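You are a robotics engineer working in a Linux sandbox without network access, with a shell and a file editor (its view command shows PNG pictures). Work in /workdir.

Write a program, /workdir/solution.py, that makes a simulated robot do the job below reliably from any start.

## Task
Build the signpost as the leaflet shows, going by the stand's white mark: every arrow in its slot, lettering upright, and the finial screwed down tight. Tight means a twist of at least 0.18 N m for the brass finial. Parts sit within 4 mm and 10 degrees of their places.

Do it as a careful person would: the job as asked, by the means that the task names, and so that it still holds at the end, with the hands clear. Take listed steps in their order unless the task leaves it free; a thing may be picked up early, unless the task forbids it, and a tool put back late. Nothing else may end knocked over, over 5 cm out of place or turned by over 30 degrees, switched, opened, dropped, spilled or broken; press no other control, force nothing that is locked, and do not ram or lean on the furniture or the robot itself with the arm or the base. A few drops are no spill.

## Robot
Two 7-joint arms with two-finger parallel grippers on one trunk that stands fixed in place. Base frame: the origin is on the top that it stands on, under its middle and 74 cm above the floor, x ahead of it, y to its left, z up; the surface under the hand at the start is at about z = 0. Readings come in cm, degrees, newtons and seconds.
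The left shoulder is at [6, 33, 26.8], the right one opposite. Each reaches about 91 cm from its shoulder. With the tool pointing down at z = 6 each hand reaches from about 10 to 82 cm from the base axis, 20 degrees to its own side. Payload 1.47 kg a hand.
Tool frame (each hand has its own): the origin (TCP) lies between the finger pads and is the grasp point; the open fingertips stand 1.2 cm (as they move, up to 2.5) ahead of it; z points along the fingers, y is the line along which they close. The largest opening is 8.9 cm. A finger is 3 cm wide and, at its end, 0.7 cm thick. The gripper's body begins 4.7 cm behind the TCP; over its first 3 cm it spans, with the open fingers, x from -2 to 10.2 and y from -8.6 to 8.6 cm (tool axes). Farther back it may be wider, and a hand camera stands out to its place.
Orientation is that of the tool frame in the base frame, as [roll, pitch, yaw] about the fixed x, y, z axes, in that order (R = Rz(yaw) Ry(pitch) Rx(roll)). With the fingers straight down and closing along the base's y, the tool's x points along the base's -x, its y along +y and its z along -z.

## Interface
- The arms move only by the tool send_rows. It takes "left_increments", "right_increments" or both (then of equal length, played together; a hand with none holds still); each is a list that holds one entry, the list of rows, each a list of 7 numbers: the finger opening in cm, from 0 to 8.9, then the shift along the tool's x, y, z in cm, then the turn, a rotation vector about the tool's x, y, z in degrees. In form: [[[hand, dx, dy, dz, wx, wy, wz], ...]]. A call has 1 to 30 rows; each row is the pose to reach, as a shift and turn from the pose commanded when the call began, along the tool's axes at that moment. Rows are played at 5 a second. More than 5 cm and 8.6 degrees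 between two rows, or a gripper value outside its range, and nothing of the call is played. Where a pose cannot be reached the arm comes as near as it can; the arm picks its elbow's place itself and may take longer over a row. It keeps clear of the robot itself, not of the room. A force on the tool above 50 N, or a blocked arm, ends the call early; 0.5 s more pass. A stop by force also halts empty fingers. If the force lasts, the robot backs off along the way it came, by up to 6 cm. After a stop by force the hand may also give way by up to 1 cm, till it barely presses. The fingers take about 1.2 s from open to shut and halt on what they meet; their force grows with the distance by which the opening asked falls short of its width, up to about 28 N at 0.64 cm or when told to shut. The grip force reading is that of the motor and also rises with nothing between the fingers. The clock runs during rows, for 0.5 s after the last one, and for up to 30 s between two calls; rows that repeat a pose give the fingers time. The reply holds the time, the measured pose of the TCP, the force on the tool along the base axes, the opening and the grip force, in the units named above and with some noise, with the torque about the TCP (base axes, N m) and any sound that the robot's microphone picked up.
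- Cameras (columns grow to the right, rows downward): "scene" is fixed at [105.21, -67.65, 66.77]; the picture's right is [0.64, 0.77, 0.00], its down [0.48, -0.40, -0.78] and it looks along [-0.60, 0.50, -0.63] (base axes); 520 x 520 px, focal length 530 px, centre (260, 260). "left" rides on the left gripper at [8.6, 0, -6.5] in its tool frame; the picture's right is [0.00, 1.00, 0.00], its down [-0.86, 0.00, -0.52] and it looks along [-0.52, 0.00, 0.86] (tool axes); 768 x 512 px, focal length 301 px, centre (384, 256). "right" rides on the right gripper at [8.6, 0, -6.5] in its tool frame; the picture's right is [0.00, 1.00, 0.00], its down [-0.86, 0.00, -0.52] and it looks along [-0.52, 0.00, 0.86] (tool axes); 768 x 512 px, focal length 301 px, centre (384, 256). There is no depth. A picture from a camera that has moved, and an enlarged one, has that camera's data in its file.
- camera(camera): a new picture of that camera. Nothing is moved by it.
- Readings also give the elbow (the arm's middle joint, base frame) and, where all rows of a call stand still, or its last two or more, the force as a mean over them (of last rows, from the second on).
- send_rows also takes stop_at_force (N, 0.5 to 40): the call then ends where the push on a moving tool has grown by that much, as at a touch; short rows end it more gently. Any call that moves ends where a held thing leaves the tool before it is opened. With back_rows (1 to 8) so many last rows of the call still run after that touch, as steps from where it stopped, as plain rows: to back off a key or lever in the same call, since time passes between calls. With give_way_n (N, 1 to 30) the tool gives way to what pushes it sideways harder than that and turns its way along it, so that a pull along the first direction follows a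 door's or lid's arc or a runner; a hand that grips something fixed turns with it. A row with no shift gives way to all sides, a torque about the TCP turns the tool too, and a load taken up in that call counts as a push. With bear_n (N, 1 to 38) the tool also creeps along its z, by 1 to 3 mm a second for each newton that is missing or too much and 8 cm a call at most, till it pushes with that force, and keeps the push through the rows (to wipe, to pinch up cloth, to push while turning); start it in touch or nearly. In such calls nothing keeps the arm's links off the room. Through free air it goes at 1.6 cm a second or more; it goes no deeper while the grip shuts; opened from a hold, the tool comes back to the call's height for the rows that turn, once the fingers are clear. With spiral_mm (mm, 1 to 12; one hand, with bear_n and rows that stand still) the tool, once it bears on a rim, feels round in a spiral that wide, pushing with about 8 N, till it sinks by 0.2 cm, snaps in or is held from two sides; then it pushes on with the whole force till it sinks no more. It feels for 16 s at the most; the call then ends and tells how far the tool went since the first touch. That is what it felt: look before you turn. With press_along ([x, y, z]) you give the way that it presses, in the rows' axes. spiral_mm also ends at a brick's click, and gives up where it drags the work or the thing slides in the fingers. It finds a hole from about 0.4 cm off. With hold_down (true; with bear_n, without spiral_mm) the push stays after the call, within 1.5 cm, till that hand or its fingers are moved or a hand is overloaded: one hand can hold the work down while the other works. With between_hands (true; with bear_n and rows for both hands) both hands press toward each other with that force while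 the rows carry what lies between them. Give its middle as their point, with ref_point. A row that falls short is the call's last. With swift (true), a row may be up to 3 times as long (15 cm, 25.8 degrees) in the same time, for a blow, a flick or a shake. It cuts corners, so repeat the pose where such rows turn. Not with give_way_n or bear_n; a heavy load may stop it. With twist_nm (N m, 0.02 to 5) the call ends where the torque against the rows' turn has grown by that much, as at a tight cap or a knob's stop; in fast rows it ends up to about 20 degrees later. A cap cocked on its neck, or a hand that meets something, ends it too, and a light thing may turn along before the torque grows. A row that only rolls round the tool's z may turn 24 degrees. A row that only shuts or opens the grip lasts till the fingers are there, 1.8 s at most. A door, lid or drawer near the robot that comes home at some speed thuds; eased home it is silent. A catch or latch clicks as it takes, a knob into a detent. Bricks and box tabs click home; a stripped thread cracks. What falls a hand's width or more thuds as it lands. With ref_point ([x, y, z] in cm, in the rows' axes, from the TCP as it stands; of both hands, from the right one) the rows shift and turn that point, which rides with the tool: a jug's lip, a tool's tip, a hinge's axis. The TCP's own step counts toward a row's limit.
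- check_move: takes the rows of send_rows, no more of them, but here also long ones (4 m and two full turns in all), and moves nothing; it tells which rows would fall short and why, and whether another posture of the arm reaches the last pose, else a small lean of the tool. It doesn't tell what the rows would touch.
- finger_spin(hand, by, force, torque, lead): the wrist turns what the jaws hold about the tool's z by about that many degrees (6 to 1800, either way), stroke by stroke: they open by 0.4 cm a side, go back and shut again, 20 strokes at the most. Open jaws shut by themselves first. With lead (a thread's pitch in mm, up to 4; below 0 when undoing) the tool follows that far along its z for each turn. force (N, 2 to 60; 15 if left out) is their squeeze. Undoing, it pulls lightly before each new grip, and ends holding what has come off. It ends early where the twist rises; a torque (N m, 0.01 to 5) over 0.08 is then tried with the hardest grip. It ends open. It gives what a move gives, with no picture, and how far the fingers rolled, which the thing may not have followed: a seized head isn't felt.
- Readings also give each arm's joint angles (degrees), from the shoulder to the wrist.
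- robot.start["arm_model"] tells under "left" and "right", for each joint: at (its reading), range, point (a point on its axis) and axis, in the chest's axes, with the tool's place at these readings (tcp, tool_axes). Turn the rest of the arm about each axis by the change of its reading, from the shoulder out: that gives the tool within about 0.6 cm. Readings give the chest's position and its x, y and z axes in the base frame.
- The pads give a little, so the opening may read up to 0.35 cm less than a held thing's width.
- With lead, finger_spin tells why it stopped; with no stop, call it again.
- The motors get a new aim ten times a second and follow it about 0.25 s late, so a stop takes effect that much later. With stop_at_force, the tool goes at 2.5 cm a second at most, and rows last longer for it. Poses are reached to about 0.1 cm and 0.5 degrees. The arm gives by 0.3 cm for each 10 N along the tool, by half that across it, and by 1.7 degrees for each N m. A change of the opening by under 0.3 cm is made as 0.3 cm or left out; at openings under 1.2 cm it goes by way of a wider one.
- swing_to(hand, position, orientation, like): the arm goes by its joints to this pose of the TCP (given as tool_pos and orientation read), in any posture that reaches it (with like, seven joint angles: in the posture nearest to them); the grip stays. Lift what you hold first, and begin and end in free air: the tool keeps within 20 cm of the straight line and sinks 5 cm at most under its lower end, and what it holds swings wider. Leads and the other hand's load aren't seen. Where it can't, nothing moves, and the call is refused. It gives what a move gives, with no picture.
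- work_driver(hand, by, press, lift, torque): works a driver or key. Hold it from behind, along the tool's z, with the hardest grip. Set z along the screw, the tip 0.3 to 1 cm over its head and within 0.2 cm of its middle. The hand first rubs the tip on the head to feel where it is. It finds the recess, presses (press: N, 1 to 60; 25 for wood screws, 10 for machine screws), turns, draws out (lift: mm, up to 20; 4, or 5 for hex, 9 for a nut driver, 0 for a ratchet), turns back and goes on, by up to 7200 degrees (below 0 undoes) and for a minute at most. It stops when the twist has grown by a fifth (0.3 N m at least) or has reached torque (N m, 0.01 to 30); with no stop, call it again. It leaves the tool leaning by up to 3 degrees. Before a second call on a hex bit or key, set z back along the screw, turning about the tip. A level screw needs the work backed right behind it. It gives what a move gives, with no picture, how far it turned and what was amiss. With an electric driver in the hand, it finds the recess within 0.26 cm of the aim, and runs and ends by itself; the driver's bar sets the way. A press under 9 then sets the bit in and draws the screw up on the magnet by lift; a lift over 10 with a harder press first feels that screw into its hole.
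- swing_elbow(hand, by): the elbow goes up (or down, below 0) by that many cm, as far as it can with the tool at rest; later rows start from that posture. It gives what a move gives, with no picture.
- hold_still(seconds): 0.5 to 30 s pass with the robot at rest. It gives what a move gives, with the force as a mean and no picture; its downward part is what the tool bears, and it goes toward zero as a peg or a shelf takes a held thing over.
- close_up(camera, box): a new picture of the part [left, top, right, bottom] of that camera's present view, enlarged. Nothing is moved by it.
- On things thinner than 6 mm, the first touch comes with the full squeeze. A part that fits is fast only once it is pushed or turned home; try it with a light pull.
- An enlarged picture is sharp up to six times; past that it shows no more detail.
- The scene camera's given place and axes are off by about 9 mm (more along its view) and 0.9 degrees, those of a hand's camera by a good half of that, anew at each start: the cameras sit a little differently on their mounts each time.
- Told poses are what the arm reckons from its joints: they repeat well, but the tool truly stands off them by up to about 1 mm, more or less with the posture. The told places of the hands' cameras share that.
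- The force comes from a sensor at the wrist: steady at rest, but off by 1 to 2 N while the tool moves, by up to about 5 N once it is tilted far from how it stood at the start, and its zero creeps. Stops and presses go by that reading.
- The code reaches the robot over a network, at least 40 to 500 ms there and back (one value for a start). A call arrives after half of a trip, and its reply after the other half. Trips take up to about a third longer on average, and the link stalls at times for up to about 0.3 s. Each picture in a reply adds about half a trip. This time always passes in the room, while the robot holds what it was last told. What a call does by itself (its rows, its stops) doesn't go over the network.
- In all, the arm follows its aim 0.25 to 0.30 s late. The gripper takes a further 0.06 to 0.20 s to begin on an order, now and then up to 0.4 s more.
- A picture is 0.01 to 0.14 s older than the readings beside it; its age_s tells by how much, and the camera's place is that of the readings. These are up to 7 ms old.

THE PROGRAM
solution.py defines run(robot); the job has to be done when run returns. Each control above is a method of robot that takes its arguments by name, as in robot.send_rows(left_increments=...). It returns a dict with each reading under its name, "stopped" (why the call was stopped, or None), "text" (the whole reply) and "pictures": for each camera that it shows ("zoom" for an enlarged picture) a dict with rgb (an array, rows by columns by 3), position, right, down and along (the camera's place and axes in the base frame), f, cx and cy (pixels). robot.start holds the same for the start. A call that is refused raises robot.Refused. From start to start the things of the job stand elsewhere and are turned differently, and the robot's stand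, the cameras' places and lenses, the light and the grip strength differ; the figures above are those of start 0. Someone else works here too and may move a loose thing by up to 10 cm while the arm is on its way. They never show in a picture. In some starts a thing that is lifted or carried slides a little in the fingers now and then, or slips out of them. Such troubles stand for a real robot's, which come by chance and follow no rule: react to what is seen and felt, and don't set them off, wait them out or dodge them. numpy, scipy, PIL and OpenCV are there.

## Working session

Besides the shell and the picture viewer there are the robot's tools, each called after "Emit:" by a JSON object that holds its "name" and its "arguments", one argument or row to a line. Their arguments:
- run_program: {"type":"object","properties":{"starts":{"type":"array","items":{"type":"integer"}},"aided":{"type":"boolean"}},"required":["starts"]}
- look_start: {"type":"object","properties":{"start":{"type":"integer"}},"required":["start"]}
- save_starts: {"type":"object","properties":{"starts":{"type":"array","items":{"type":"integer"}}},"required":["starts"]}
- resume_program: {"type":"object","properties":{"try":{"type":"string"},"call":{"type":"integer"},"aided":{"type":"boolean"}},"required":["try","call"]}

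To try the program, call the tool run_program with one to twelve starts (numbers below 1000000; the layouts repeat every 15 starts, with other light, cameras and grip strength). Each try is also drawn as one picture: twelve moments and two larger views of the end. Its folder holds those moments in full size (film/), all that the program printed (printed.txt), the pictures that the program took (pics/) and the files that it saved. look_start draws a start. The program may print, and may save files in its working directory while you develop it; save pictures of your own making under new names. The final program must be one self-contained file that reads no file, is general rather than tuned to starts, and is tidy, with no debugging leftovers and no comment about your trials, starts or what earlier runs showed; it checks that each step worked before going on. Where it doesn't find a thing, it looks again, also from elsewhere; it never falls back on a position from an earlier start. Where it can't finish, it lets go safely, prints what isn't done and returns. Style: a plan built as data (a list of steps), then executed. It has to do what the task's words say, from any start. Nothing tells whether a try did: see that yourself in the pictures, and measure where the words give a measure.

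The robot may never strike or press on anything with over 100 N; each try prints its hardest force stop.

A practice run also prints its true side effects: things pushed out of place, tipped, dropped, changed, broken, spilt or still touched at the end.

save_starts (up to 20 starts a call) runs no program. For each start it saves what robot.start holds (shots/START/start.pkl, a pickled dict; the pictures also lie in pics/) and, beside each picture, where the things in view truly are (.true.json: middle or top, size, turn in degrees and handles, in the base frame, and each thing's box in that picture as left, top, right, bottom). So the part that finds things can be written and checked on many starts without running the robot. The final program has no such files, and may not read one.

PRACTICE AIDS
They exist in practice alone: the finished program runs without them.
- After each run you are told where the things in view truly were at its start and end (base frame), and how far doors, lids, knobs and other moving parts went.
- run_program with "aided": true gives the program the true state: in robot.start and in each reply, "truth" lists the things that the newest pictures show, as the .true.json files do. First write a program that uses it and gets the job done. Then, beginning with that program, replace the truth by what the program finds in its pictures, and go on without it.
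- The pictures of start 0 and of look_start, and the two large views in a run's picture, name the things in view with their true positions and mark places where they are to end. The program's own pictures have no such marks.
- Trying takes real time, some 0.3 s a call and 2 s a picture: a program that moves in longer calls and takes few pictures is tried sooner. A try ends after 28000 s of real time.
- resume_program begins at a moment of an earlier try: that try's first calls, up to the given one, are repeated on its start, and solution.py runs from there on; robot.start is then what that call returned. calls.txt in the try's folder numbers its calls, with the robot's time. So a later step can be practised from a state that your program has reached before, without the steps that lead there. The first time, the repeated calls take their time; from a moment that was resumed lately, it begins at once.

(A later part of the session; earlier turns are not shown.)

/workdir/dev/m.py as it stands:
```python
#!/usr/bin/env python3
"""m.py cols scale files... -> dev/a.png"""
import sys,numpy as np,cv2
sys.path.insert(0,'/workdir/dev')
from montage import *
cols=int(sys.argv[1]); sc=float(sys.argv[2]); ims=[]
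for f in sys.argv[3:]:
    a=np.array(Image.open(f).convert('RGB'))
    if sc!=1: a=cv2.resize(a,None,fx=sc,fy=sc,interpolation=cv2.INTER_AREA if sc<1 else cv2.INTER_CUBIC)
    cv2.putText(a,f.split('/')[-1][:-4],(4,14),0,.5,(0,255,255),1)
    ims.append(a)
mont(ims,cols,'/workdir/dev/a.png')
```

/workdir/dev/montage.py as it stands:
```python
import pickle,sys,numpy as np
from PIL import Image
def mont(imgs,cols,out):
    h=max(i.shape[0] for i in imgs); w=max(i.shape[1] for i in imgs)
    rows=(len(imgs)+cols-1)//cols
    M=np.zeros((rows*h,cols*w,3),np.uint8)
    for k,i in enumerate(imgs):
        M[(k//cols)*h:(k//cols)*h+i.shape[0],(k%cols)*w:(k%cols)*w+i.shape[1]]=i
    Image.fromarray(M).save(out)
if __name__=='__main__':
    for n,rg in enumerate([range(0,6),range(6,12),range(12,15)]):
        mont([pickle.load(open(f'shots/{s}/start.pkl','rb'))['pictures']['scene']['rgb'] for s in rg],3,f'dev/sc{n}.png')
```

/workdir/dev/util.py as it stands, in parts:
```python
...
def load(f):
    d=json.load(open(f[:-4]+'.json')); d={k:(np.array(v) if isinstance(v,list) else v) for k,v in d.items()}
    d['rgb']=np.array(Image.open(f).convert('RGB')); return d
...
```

Emit:
{"name": "run_program", "arguments": {
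  "starts": [0,2,7,9],
  "aided": true
}}

```text
start 0: the program ran to its end; ended at 17 s after 13 calls; force stops 0; side effects: none; picture: runs/007_start0/film.png
truly, at the start (base frame, cm): signpost stand middle [49.0, -13.3, 11.6], turned -118.0 degrees; post collar middle [62.4, -22.4, 3.7], turned 120.0 degrees; slotted block middle [57.7, -26.8, 3.4], turned -122.0 degrees; slotted block middle [37.9, 8.2, 3.4], turned 3.0 degrees; slotted block middle [49.5, -33.9, 3.4], turned 132.0 degrees; slotted block middle [29.3, -1.0, 3.4], turned 36.0 degrees; arrow sign middle [23.6, 11.8, 3.0], turned 133.0 degrees; arrow sign middle [68.1, -32.3, 3.0], turned 135.0 degrees; arrow sign middle [16.0, 4.7, 3.0], turned 133.0 degrees; arrow sign middle [60.7, -39.6, 3.0], turned 135.0 degrees; arrow sign middle [29.3, 13.8, 3.0], turned 111.0 degrees; arrow sign middle [77.9, -26.5, 0.6], turned 161.0 degrees; arrow sign middle [57.1, -43.3, 3.0], turned 135.0 degrees; arrow sign middle [19.8, 8.3, 3.0], turned 133.0 degrees; arrow sign middle [64.4, -35.9, 3.0], turned 135.0 degrees; post roof middle [19.7, -10.3, 2.4], turned 6.0 degrees
truly, at the end (base frame, cm): signpost stand middle [49.0, -13.3, 11.6], turned -118.0 degrees; post collar middle [62.4, -22.4, 3.7], turned 120.0 degrees; slotted block middle [57.7, -26.8, 3.4], turned -122.0 degrees; slotted block middle [37.9, 8.2, 3.4], turned 3.0 degrees; slotted block middle [49.5, -33.9, 3.4], turned 132.0 degrees; slotted block middle [29.3, -1.0, 3.4], turned 36.0 degrees; arrow sign middle [23.6, 11.8, 3.0], turned 133.0 degrees; arrow sign middle [68.1, -32.3, 3.0], turned 135.0 degrees; arrow sign middle [16.0, 4.7, 3.0], turned 133.0 degrees; arrow sign middle [60.7,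 -39.6, 3.0], turned 135.0 degrees; arrow sign middle [29.3, 13.8, 3.0], turned 111.0 degrees; arrow sign middle [77.9, -26.5, 0.6], turned 161.0 degrees; arrow sign middle [57.1, -43.3, 3.0], turned 135.0 degrees; arrow sign middle [19.8, 8.3, 3.0], turned 133.0 degrees; arrow sign middle [64.4, -35.9, 3.0], turned 135.0 degrees; post roof middle [19.7, -10.3, 2.4], turned 6.0 degrees
right [ 55.2 -40.8  42. ] ik [-21.  -7.  -0. 101.  29.  75. -72.] 0.0 got [-18.4, -7.4, -2.9, 101.4, 29.0, 74.6, -71.3] [55.17, -40.88, 41.97] None 9.8
right [ 35.2 -22.8  42. ] ik [ 17. -53.  -6. 137.  12.  70. -34.] 0.0 got [10.3, -49.9, -2.6, 134.5, 15.7, 70.5, -38.8] [36.43, -23.25, 42.33] stopped (right hand): the arm was blocked (forearm on something outside); the commanded pose is now the measured one 13.6
right [17.2 -4.8 42. ] ik [ 69. -55.   6. 138. -10.  70.  30.] 0.0 got [24.3, -51.3, 0.3, 135.4, 10.0, 70.2, -22.1] [32.87, -16.74, 41.82] stopped (right hand): the arm was blocked; the commanded pose is now the measured one 15.8

start 2: the program ran to its end; ended at 17 s after 13 calls; force stops 0; side effects: none; picture: runs/007_start2/film.png
truly, at the start (base frame, cm): signpost stand middle [43.0, -13.9, 11.6], turned 32.0 degrees; post collar middle [65.1, -23.4, 3.7], turned -146.0 degrees; slotted block middle [56.9, -28.1, 3.4], turned 138.0 degrees; slotted block middle [42.6, 6.0, 2.6], turned 88.0 degrees; slotted block middle [50.4, -34.4, 3.4], turned 131.0 degrees; slotted block middle [28.3, 0.0, 3.4], turned 141.0 degrees; arrow sign middle [23.8, 12.0, 3.0], turned 135.0 degrees; arrow sign middle [69.0, -33.1, 3.0], turned 134.0 degrees; arrow sign middle [16.4, 4.6, 3.0], turned 135.0 degrees; arrow sign middle [61.6, -40.3, 3.0], turned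 134.0 degrees; arrow sign middle [32.2, 14.0, 3.0], turned 59.0 degrees; arrow sign middle [73.8, -27.6, 3.0], turned -50.0 degrees; arrow sign middle [54.9, -47.8, 0.6], turned -47.0 degrees; arrow sign middle [20.1, 8.3, 3.0], turned 135.0 degrees; arrow sign middle [65.3, -36.7, 3.0], turned 134.0 degrees; post roof middle [15.1, -13.9, 0.7], turned 37.0 degrees
truly, at the end (base frame, cm): signpost stand middle [43.0, -13.9, 11.6], turned 32.0 degrees; post collar middle [65.1, -23.4, 3.7], turned -146.0 degrees; slotted block middle [56.9, -28.1, 3.4], turned 138.0 degrees; slotted block middle [42.6, 6.0, 2.6], turned 88.0 degrees; slotted block middle [50.4, -34.4, 3.4], turned 131.0 degrees; slotted block middle [28.3, 0.0, 3.4], turned 141.0 degrees; arrow sign middle [23.8, 12.0, 3.0], turned 135.0 degrees; arrow sign middle [69.0, -33.1, 3.0], turned 134.0 degrees; arrow sign middle [16.4, 4.6, 3.0], turned 135.0 degrees; arrow sign middle [61.6, -40.3, 3.0], turned 134.0 degrees; arrow sign middle [32.2, 14.0, 3.0], turned 59.0 degrees; arrow sign middle [73.8, -27.6, 3.0], turned -50.0 degrees; arrow sign middle [54.9, -47.8, 0.6], turned -47.0 degrees; arrow sign middle [20.1, 8.3, 3.0], turned 135.0 degrees; arrow sign middle [65.3, -36.7, 3.0], turned 134.0 degrees; post roof middle [15.1, -13.9, 0.7], turned 37.0 degrees
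right [ 55.2 -40.8  42. ] ik [-21.  -7.  -0. 101.  29.  75. -71.] 0.0 got [-23.3, -7.6, 1.7, 101.6, 29.7, 74.5, -71.5] [55.16, -40.86, 41.98] None 12.1
right [ 35.2 -22.8  42. ] ik [ 17. -53.  -6. 137.  12.  70. -34.] 0.0 got [10.2, -49.8, -2.7, 134.5, 15.5, 70.4, -39.0] [36.55, -23.39, 42.32] stopped (right hand): the arm was blocked (forearm on something outside); the commanded pose is now the measured one 15.3
right [17.2 -4.8 42. ] ik [ 69. -55.   6. 138. -10.  70.  30.] 0.0 got [22.1, -51.0, -0.2, 135.3, 10.6, 70.1, -24.6] [33.63, -17.8, 41.83] stopped (right hand): the arm was blocked; the commanded pose is now the measured one 16.9

start 7: the program ran to its end; ended at 21 s after 13 calls; force stops 0; side effects: none; picture: runs/007_start7/film.png
truly, at the start (base frame, cm): signpost stand middle [42.9, -13.8, 11.6], turned -87.0 degrees; post collar middle [62.4, -21.0, 3.7], turned 134.0 degrees; slotted block middle [55.9, -27.2, 3.4], turned 138.0 degrees; slotted block middle [38.7, 7.9, 3.4], turned 49.0 degrees; slotted block middle [49.4, -33.4, 3.4], turned 131.0 degrees; slotted block middle [27.5, -1.2, 3.4], turned 48.0 degrees; arrow sign middle [20.4, 15.1, 3.0], turned -58.0 degrees; arrow sign middle [68.0, -32.2, 3.0], turned 134.0 degrees; arrow sign middle [11.8, 6.4, 3.0], turned 46.0 degrees; arrow sign middle [60.5, -39.4, 3.0], turned 134.0 degrees; arrow sign middle [29.2, 16.3, 3.0], turned 157.0 degrees; arrow sign middle [71.8, -28.6, 3.0], turned 134.0 degrees; arrow sign middle [54.2, -48.8, 0.6], turned -50.0 degrees; arrow sign middle [20.1, 8.3, 3.0], turned 135.0 degrees; arrow sign middle [64.2, -35.8, 3.0], turned 134.0 degrees; post roof middle [16.3, -14.9, 0.7], turned -10.0 degrees
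truly, at the end (base frame, cm): signpost stand middle [42.9, -13.8, 11.6], turned -87.0 degrees; post collar middle [62.4, -21.0, 3.7], turned 134.0 degrees; slotted block middle [55.9, -27.2, 3.4], turned 138.0 degrees; slotted block middle [38.7, 7.9, 3.4], turned 49.0 degrees; slotted block middle [49.4, -33.4, 3.4], turned 131.0 degrees; slotted block middle [27.5, -1.2, 3.4], turned 48.0 degrees; arrow sign middle [20.4, 15.1, 3.0], turned -58.0 degrees; arrow sign middle [68.0, -32.2, 3.0], turned 134.0 degrees; arrow sign middle [11.8, 6.4, 3.0], turned 46.0 degrees; arrow sign middle [60.5, -39.4, 3.0], turned 134.0 degrees; arrow sign middle [29.2, 16.3, 3.0], turned 157.0 degrees; arrow sign middle [71.8, -28.6, 3.0], turned 134.0 degrees; arrow sign middle [54.2, -48.8, 0.6], turned -50.0 degrees; arrow sign middle [20.1, 8.3, 3.0], turned 135.0 degrees; arrow sign middle [64.2, -35.8, 3.0], turned 134.0 degrees; post roof middle [16.3, -14.9, 0.7], turned -10.0 degrees
right [ 55.2 -40.8  42. ] ik [-21.  -7.  -0. 101.  29.  75. -71.] 0.0 got [-19.9, -7.5, -1.3, 101.4, 29.0, 74.5, -71.4] [55.14, -40.86, 41.97] None 11.7
right [ 35.2 -22.8  42. ] ik [ 17. -53.  -6. 137.  12.  70. -34.] 0.0 got [10.0, -49.9, -2.7, 134.7, 16.0, 70.2, -38.7] [36.55, -23.31, 42.34] stopped (right hand): the arm was blocked (forearm on something outside); the commanded pose is now the measured one 16.6
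right [17.2 -4.8 42. ] ik [ 69. -55.   6. 138. -10.  70.  30.] 0.0 got [41.6, -52.4, 3.6, 136.2, 2.1, 69.8, -0.2] [27.35, -10.46, 41.42] stopped (right hand): the arm was blocked; the commanded pose is now the measured one 19.6

start 9: the program ran to its end; ended at 15 s after 13 calls; force stops 0; side effects: pressed on wally- with the arm or base; picture: runs/007_start9/film.png
truly, at the start (base frame, cm): signpost stand middle [44.2, -10.0, 11.6], turned -139.0 degrees; post collar middle [63.5, -25.1, 3.7], turned -96.0 degrees; slotted block middle [55.9, -27.6, 3.4], turned 139.0 degrees; slotted block middle [37.0, 7.4, 3.4], turned 37.0 degrees; slotted block middle [51.2, -34.3, 3.4], turned 130.0 degrees; slotted block middle [29.3, 2.9, 3.4], turned 117.0 degrees; arrow sign middle [19.9, 15.8, 3.0], turned 120.0 degrees; arrow sign middle [68.1, -32.3, 3.0], turned 135.0 degrees; arrow sign middle [16.4, 4.6, 3.0], turned 135.0 degrees; arrow sign middle [60.7, -39.6, 3.0], turned 135.0 degrees; arrow sign middle [24.8, 19.2, 3.0], turned -55.0 degrees; arrow sign middle [75.4, -35.7, 2.5], turned -35.0 degrees; arrow sign middle [57.1, -43.3, 3.0], turned 135.0 degrees; arrow sign middle [20.1, 8.3, 3.0], turned 135.0 degrees; arrow sign middle [64.4, -35.9, 3.0], turned 135.0 degrees; post roof middle [22.5, -8.2, 2.4], turned -12.0 degrees
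truly, at the end (base frame, cm): signpost stand middle [44.2, -10.0, 11.6], turned -139.0 degrees; post collar middle [63.5, -25.1, 3.7], turned -96.0 degrees; slotted block middle [55.9, -27.6, 3.4], turned 139.0 degrees; slotted block middle [37.0, 7.4, 3.4], turned 37.0 degrees; slotted block middle [51.2, -34.3, 3.4], turned 130.0 degrees; slotted block middle [29.3, 2.9, 3.4], turned 117.0 degrees; arrow sign middle [19.9, 15.8, 3.0], turned 120.0 degrees; arrow sign middle [68.1, -32.3, 3.0], turned 135.0 degrees; arrow sign middle [16.4, 4.6, 3.0], turned 135.0 degrees; arrow sign middle [60.7, -39.6, 3.0], turned 135.0 degrees; arrow sign middle [24.8, 19.2, 3.0], turned -55.0 degrees; arrow sign middle [75.4, -35.7, 2.5], turned -35.0 degrees; arrow sign middle [57.1, -43.3, 3.0], turned 135.0 degrees; arrow sign middle [20.1, 8.3, 3.0], turned 135.0 degrees; arrow sign middle [64.4, -35.9, 3.0], turned 135.0 degrees; post roof middle [22.5, -8.2, 2.4], turned -12.0 degrees
right [ 55.2 -40.8  42. ] ik [-21.  -7.  -0. 101.  29.  75. -71.] 0.0 got [-19.6, -7.4, -1.8, 101.3, 29.1, 74.7, -71.1] [55.16, -40.91, 42.02] None 8.3
right [ 35.2 -22.8  42. ] ik [ 17. -53.  -6. 137.  12.  70. -34.] 0.0 got [14.1, -50.1, -4.5, 134.7, 12.5, 69.6, -35.2] [36.53, -23.41, 42.31] stopped (right hand): the arm was blocked (forearm on something outside); the commanded pose is now the measured one 11.7
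right [17.2 -4.8 42. ] ik [ 69. -55.   6. 138. -10.  70.  30.] 0.0 got [14.9, -50.2, -4.1, 134.8, 12.2, 69.6, -33.9] [36.33, -22.84, 42.25] stopped (right hand): the arm was blocked; the commanded pose is now the measured one 13.7
```

```bash
cd /workdir; ls runs/007_start7/pics/*.png | xargs -n1 basename | tr '\n' ' '; P=runs/007_start7; dev/m.py 2 1 $P/pics/00[5-9]_*.png $P/pics/*_scene.png
```

```text
000_left.png 000_right.png 000_scene.png 007_right.png 008_zoom.png 010_right.png 012_zoom.png 014_right.png 015_zoom.png 016_scene.png 
```

View /workdir/dev/a.png

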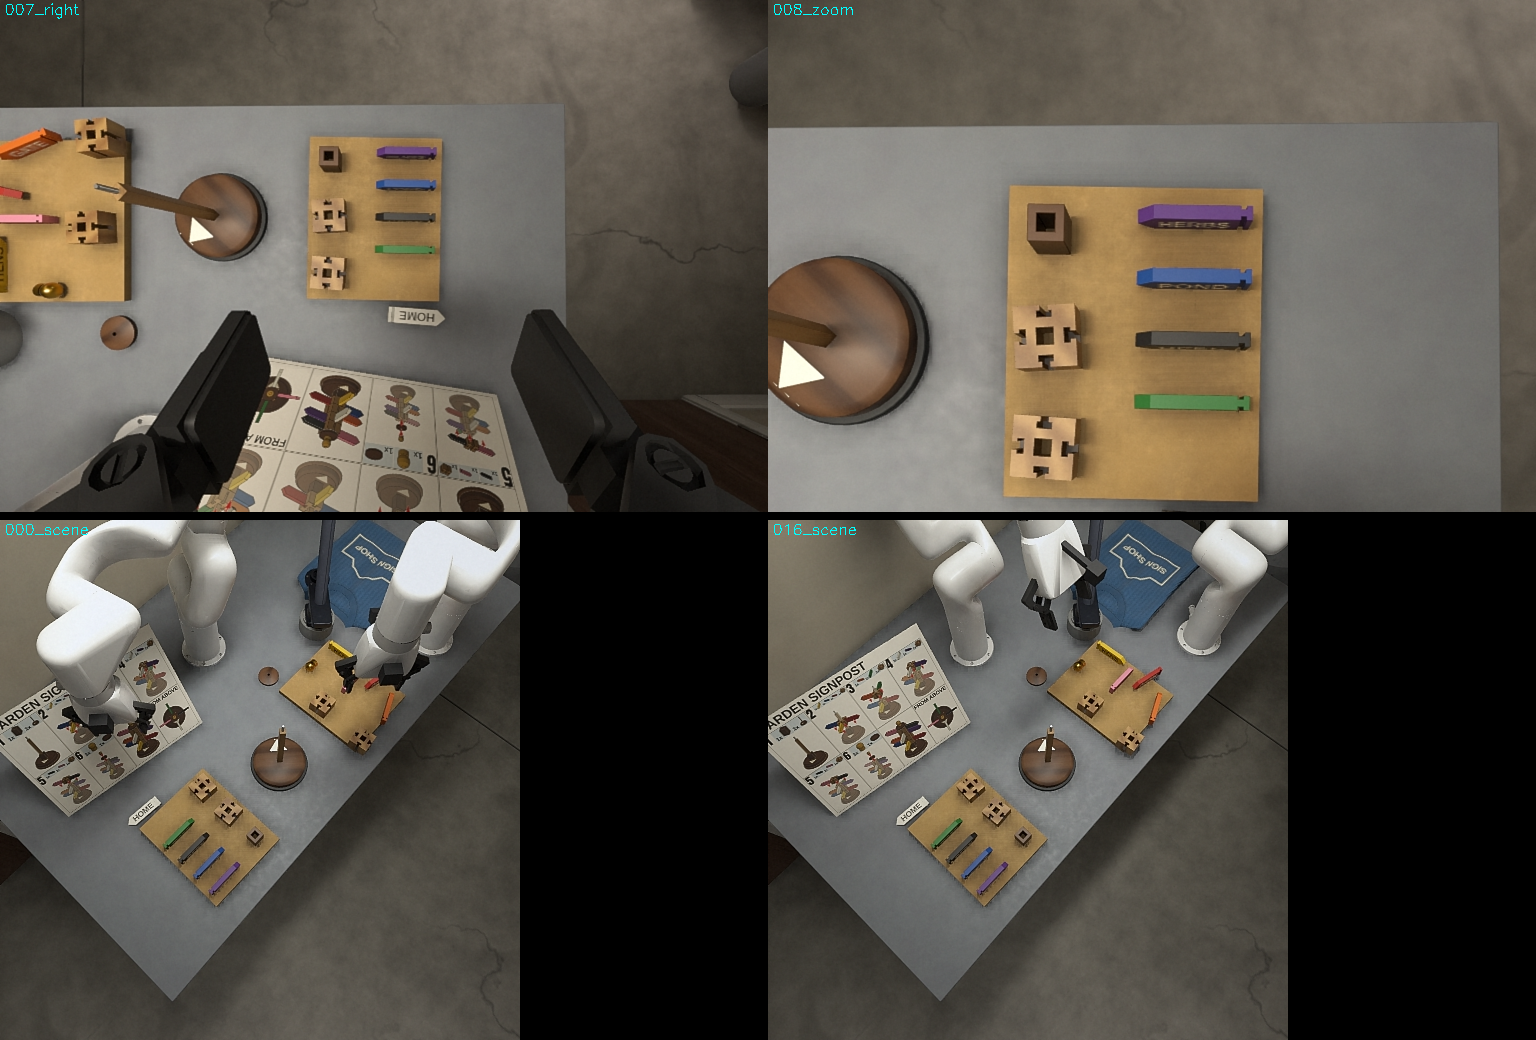

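```bash
cd /workdir
mkdir -p dev/src; cat > dev/build.sh <<'E'
#!/bin/bash
# build.sh [test file that overrides run]
cd /workdir
: > solution.py
first=1
for f in dev/src/*.py "$@"; do
  [ $first = 1 ] || printf '\n\n' >> solution.py
  first=0; cat $f >> solution.py
done
python3 -m py_compile solution.py && wc -l solution.py
E
chmod +x dev/build.sh
cat > dev/src/10_geometry.py <<'E'
# ---------------------------------------------------------------- geometry
# A pose is a 4 x 4 matrix.  Lengths are in cm, angles in degrees.

inv = np.linalg.inv
norm = np.linalg.norm
UP = np.array([0.0, 0.0, 1.0])


def shift(x=0.0, y=0.0, z=0.0):
    pose = np.eye(4)
    pose[:3, 3] = x, y, z
    return pose


def turn(x=0.0, y=0.0, z=0.0):
    """The pose that turns by a rotation vector."""
    pose = np.eye(4)
    pose[:3, :3] = cv2.Rodrigues(np.radians([x, y, z]).astype(float))[0]
    return pose


def from_step(step):
    return shift(*step[:3]) @ turn(*step[3:])


def to_step(pose):
    return np.r_[pose[:3, 3], Rotation.from_matrix(pose[:3, :3]).as_rotvec(degrees=True)]


def apply(pose, points):
    return np.asarray(points) @ pose[:3, :3].T + pose[:3, 3]


def apart(a, b):
    """The distance and the angle between two poses."""
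    step = to_step(inv(a) @ b)
    return norm(step[:3]), norm(step[3:])


def heading(vector):
    return np.degrees(np.arctan2(vector[1], vector[0]))


def slant(pose):
    """How far a pose's z leans from the vertical."""
    return np.degrees(np.arccos(np.clip(pose[2, 2], -1, 1)))


def downward(yaw, lean=0.0):
    """The tool pointing down, its camera toward yaw, its body leaning to the camera's side."""
    return turn(z=yaw) @ turn(y=lean) @ turn(x=180)


def box(xs, ys, zs):
    """A box as (pose of its middle, half sizes)."""
    span = np.array([xs, ys, zs], float)
    return shift(*span.mean(1)), np.abs(span[:, 1] - span[:, 0]) / 2


def moved(pose, boxes):
    return [(pose @ middle, half) for middle, half in boxes]


def corners(boxes):
    signs = np.array(list(itertools.product((-1, 1), repeat=3)))
    return np.concatenate([apply(middle, signs * half) for middle, half in boxes])


def skin(boxes, spacing):
    """Points spread over the faces of boxes."""
    points = []
    for middle, half in boxes:
        axes = [np.linspace(-1, 1, int(2 * h / spacing) + 2) for h in half]
        grid = np.stack(np.meshgrid(*axes), -1).reshape(-1, 3)
        points.append(apply(middle, grid[np.abs(grid).max(1) == 1] * half))
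    return np.concatenate(points)


def distances(points, boxes):
    """How far each point lies outside the nearest box (below 0: inside it)."""
    least = np.full(len(points), 99.0)
    for middle, half in boxes:
        over = np.abs((points - middle[:3, 3]) @ middle[:3, :3]) - half
        outside = np.sqrt((np.maximum(over, 0) ** 2).sum(1))
        least = np.minimum(least, outside + np.minimum(over.max(1), 0))
    return least


def hidden(points, eye, boxes, slack=0.06):
    """Which points a box hides from the eye."""
    result = np.zeros(len(points), bool)
    for middle, half in boxes:
        start = (points - middle[:3, 3]) @ middle[:3, :3]
        ray = (eye - points) @ middle[:3, :3] + 1e-9
        near, far = (slack - half - start) / ray, (half - slack - start) / ray
        enter, leave = np.minimum(near, far).max(1), np.maximum(near, far).min(1)
        result |= (enter < leave) & (leave > 0) & (enter < 1)
    return result
E
cat > dev/src/00_head.py <<'E'
"""Builds the garden signpost as its leaflet shows."""
import itertools
from dataclasses import dataclass
from functools import lru_cache

import cv2
import numpy as np
from scipy.optimize import linear_sum_assignment
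from scipy.spatial.transform import Rotation
E
cat > dev/src/20_arm.py <<'E'
# ---------------------------------------------------------------- the arms

WIDE = 8.9
CAMERA_AT = np.array([8.6, 0.0, -6.5])
CAMERA_LEAN = 31.0
BEHIND = np.array([-0.707, -0.707, 0.0])    # the way from the robot to the wall at its back
ELBOW_ROOM = 30.0                           # how far that way an elbow may go


class Trouble(Exception):
    """A step went wrong; it may be tried again."""


@lru_cache(maxsize=None)
def hand_boxes(opening):
    """The gripper's shape in the tool's frame; its first four boxes are the fingers' ends."""
    tip, gap = finger_tip(opening), opening / 2
    knuckle = 5.4 + 0.34 * opening
    ends, links = [], []
    for side in (-1, 1):
        ends += [box((-1.55, 1.55), (side * gap, side * (gap + 0.7)), (tip - 4.0, tip)),
                 box((-0.9, 0.9), (side * gap, side * (gap + 1.4)), (tip - 4.0, tip - 0.85))]
        links += [box((-1.6, 1.6), (side * gap, side * (gap + 1.9)), (tip - 5.4, tip - 3.6)),
                  box((-1.6, 1.6), (side * min(gap, 3.0), side * (gap + 3.6)), (-5.5, tip - 5.2)),
                  box((-0.9, 0.9), (side * 4.0, side * knuckle), (-8.0, tip - 6.0))]
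    body = [box((-2.5, 2.5), (-5.0, 5.0), (-8.0, -4.7)),
            box((-3.7, 3.7), (-5.0, 5.0), (-15.0, -8.0)),
            box((-4.2, 4.2), (-5.2, 5.2), (-24.0, -15.0)),
            box((-5.6, -3.0), (-1.7, 1.7), (-11.9, -8.2)),
            box((3.0, 8.0), (-1.0, 1.0), (-12.5, -8.5)),
            box((7.2, 10.8), (-2.2, 2.2), (-9.8, -6.6))]
    return ends + links + body


def finger_tip(opening):
    """How far the fingertips stand ahead of the TCP."""
    return float(np.interp(opening, [0, 1.2, 3, 5, 7, 8.9], [2.45, 2.47, 2.42, 2.2, 1.8, 1.2]))


@lru_cache(maxsize=None)
def hand_points(opening):
    boxes = hand_boxes(opening)
    return np.r_[skin(boxes[:4], 0.6), skin(boxes[4:], 1.3)]


class Arm:
    """One arm: its readings, its kinematics and its moves."""

    def __init__(self, robot, name, readings):
        self.robot, self.name, self.readings = robot, name, readings
        model = readings["arm_model"][name]
        chest = shift(*readings["chest position"])
        chest[:3, :3] = np.transpose(readings["chest axes"])
        self.zero = np.array(model["at"])
        self.limits = np.array(model["range"])
        self.pivots = apply(chest, model["point"])
        self.axes = np.array(model["axis"]) @ chest[:3, :3].T
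        self.axes /= norm(self.axes, axis=1, keepdims=True)
        tool = shift(*model["tcp"])
        tool[:3, :3] = np.transpose(model["tool_axes"])
        self.tool = chest @ tool
        self.aim = self.pose
        self.grip = WIDE
        self.mount = None

    def reading(self, name):
        return np.array(self.readings[f"{self.name}_{name}"], float)

    @property
    def pose(self):
        pose = shift(*self.reading("tool_pos"))
        pose[:3, :3] = Rotation.from_euler("xyz", self.reading("orientation"), degrees=True).as_matrix()
        return pose

    @property
    def joints(self):
        return self.reading("joint angles")

    @property
    def opening(self):
        return float(self.reading("opening"))

    def forward(self, joints):
        """The tool's pose, and a point and the direction of each joint's axis."""
        link, pivots, axes = np.eye(4), [], []
        for pivot, axis, angle in zip(self.pivots, self.axes, np.radians(joints - self.zero)):
            pivots.append(link[:3, :3] @ pivot + link[:3, 3])
            axes.append(link[:3, :3] @ axis)
            step = np.eye(4)
            step[:3, :3] = cv2.Rodrigues(axis * angle)[0]
            step[:3, 3] = pivot - step[:3, :3] @ pivot
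            link = link @ step
        return link @ self.tool, np.array(pivots), np.array(axes)

    def solve(self, pose, joints):
        """Joint angles near these that reach the pose with the elbow up and off the wall."""
        low, high = self.limits[:, 0] + 9.0, self.limits[:, 1] - 9.0
        low[3] = 27.0
        joints = np.clip(joints, low, high)
        for count in range(40):
            tool, pivots, axes = self.forward(joints)
            twist = cv2.Rodrigues(pose[:3, :3] @ tool[:3, :3].T)[0].ravel()
            miss = np.r_[pose[:3, 3] - tool[:3, 3], 20 * twist]
            slopes = np.radians(np.r_[np.cross(axes, tool[:3, 3] - pivots).T, 20 * axes.T])
            back = pivots[3] @ BEHIND - ELBOW_ROOM
            backing = np.radians(np.cross(axes, pivots[3] - pivots) @ BEHIND) * (np.arange(7) < 3)
            beyond = joints - np.clip(joints, low, high)
            rows = np.r_[slopes, [backing * 0.2 * (back > 0)], np.diag(0.3 * (beyond != 0)),
                         [np.eye(7)[2] * 0.003], np.eye(7) * 0.012]
            wants = np.r_[miss, -0.2 * max(back, 0), -0.3 * beyond, -0.003 * joints[2], np.zeros(7)]
            step = np.linalg.solve(rows.T @ rows, rows.T @ wants)
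            joints = joints + step * min(1.0, 25 / (np.abs(step).max() + 1e-9))
            if np.abs(step).max() < 0.1 or (count > 15 and norm(miss) > 3):
                break
        return joints if norm(miss) < 0.15 and back < 1.0 and np.abs(beyond).max() < 1.5 else None

    def postures(self, pose):
        """Yields the usual postures that reach a pose, the least twisted wrist first."""
        way = pose[:3, 3] - 20 * pose[:3, 2] - self.pivots[0]
        seed = np.array([heading(way) * self.axes[0, 2], 0.0, 0.0, 100.0, 0.0, 80.0, 0.0])
        tool, _, axes = self.forward(seed)
        roll = (heading(pose[:3, 1]) - heading(tool[:3, 1])) * np.sign(axes[6, 2])
        roll = (roll + 180) % 360 - 180
        for seed[6] in [roll] + [roll - 360 * np.sign(roll)] * int(abs(roll) > 110):
            joints = self.solve(pose, seed)
            if joints is not None:
                yield joints

    def bones(self, joints):
        """Points along the arm from the shoulder to the wrist."""
        pivots = self.forward(joints)[1]
        return np.concatenate([np.linspace(pivots[a], pivots[b], 7) for a, b in ((1, 3), (3, 5), (5, 6))])

    def note(self, reply):
        self.readings.update({key: value for key, value in reply.items() if key != "pictures"})
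        return reply

    def rows_to(self, poses, stride=3.5):
        """Rows that lead through the poses in straight lines, each with the pose that it reaches."""
        path, last = [], self.aim
        for pose in poses:
            step = to_step(inv(last) @ pose)
            count = int(max(1, np.ceil(norm(step[:3]) / stride), np.ceil(norm(step[3:]) / 7)))
            path += [last @ from_step(step * k / count) for k in range(1, count + 1)]
            last = pose
        return path

    def rows(self, path):
        rows = [[float(self.grip), *map(float, to_step(inv(self.aim) @ pose))] for pose in path]
        return {f"{self.name}_increments": [rows]}

    def move(self, *poses, stride=3.5, **options):
        """Goes through the poses; returns why it was stopped, or None."""
        path = self.rows_to(poses, stride)
        for first in range(0, len(path), 30):
            piece, before = path[first:first + 30], self.aim
            reply = self.note(self.robot.send_rows(**self.rows(piece), **options))
            self.aim = piece[-1]
            distance, angle = apart(self.aim, self.pose)
            if reply["stopped"]:
                self.aim = self.pose
                return reply["stopped"]
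            if "out of reach" in reply["text"] and (distance > 0.5 or angle > 3):
                self.aim = self.pose
                return "out of reach"
            if apart(before, self.aim)[0] > 2.0 and (distance > 0.1 or angle > 0.4):
                self.aim = self.aim @ from_step(0.7 * to_step(inv(self.aim) @ self.pose))
        return None

    def go(self, *poses, **options):
        """A move through free air."""
        stopped = self.move(*poses, **options)
        if stopped:
            raise Trouble(f"the {self.name} arm was stopped: {stopped}")

    def swing(self, pose, joints):
        angles = Rotation.from_matrix(pose[:3, :3]).as_euler("xyz", degrees=True)
        try:
            reply = self.note(self.robot.swing_to(hand=self.name, position=pose[:3, 3].tolist(),
                                                  orientation=angles.tolist(), like=joints.tolist()))
        except self.robot.Refused as refusal:
            raise Trouble(f"the {self.name} arm can't swing there: {refusal}")
        self.aim = self.pose if reply["stopped"] else pose
        if reply["stopped"]:
            raise Trouble(f"the {self.name} arm was stopped: {reply['stopped']}")

    def set_grip(self, opening):
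        self.grip = min(max(opening, 0.0), WIDE)
        self.note(self.robot.send_rows(**self.rows([self.aim] * 2)))
E
cat > dev/t_survey.py <<'E'
import pickle
def run(robot):
    rd=dict(robot.start); L,R=Arm(robot,'left',rd),Arm(robot,'right',rd)
    def sw(a,T):
        q=next(a.postures(T),None)
        if q is None: print('no ik',T[:3,3]); return False
        try: a.swing(T,q)
        except Trouble as e: print(e); return False
        if abs(a.joints-q).max()>8: print('diff',q.round(),a.joints)
        return True
    def cam(a,at,yaw,lean):
        T=downward(yaw,lean); return sw(a,shift(*(np.array(at)-apply(T,CAMERA_AT)))@T)
    for a in (L,R): a.go(shift(z=40-a.aim[2,3])@a.aim)
    sw(L,shift(28,50,40)@downward(180))
    T=[]
    for s in (68,48,28,8):
        cam(R,[(24+s)*.707,(24-s)*.707,50],45,-15)
        T.append(robot.close_up(camera='right',box=[159,15,609,315])['truth'])
        if s>40: T.append(robot.camera(camera='right')['truth'])
    T.append(robot.camera(camera='scene')['truth'])
    pickle.dump(T,open('truth.pkl','wb'))
    c=np.array([t['centre'] for t in robot.start['truth'] if 'stand' in t['name']][0]); c[2]=10
    for yaw,lean,az in ((130,-20,0),(40,-31,0),(40,5,0),(-50,-20,0),(-130,-5,0)):
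        D=downward(yaw,lean); al=downward(yaw,lean+31-5)[:3,2]
        cam(R,c-al*38,yaw,lean)
        robot.close_up(camera='right',box=[384-150,230-100,384+150,230+100])
E
dev/build.sh dev/t_survey.py; python3 - <<'E'
import pickle,time,numpy as np
from solution import *
d=pickle.load(open('shots/0/start.pkl','rb')); R=Arm(None,'right',d);L=Arm(None,'left',d)
for a,at,yaw,lean in [(R,[(24+s)*.707,(24-s)*.707,50],45,-15) for s in (68,48,28,8)]+[(L,[20,50,46],180,0)]+[(R,np.array([43,-14,10])-38*downward(y,l+26)[:3,2],y,l) for y,l in ((130,-20),(40,-31),(40,5),(-50,-20),(-130,-5))]:
    T=downward(yaw,lean); T=shift(*(np.array(at)-apply(T,CAMERA_AT)))@T
    t=time.time(); Q=list(a.postures(T)); print(T[:3,3].round(),[(q.round(),(a.forward(q)[1][3]@BEHIND).round()) for q in Q],round(time.time()-t,3))
E
```

```text
328 solution.py
[ 60. -36.  41.] [(array([ -8.,   7.,  -0.,  81.,  12.,  83., -54.]), np.float64(14.0))] 0.001
[ 46. -22.  41.] [(array([ 12., -21.,  -0., 111.,   8.,  77., -35.]), np.float64(24.0))] 0.001
[32. -8. 41.] [(array([ 32., -33.,   8., 120.,   6.,  77.,  -6.]), np.float64(30.0))] 0.009
[18.  7. 41.] [(array([ 77., -21.,   0., 112.,  -8.,  77.,  34.]), np.float64(24.0))] 0.001
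[29. 50. 40.] [(array([-37., -36.,   0., 121.,   0.,  95., 143.]), np.float64(-15.0)), (array([  51.,  -64.,  -37.,  117.,  -37.,  116., -166.]), np.float64(-33.0))] 0.003
[ 44. -15.  39.] [(array([  15.,   -4.,   -1.,   96.,   18.,   97., -115.]), np.float64(17.0))] 0.004
[ 37. -19.  38.] [(array([ -8., -52.,  16., 141.,  33.,  66., -43.]), np.float64(30.0))] 0.002
[51. -7. 37.] [(array([ 30.,  14.,   0.,  75.,  -1.,  96., -10.]), np.float64(7.0))] 0.001
[ 42. -13.  39.] [(array([ 41., -14.,   1., 107., -20.,  87.,  92.]), np.float64(21.0))] 0.001
[ 39. -18.  38.] [(array([ 25., -17.,   0., 108.,  -2.,  93., 155.]), np.float64(22.0)), (array([ 118.,  -50.,  -53.,  105.,  -39.,  111., -166.]), np.float64(21.0))] 0.003
```

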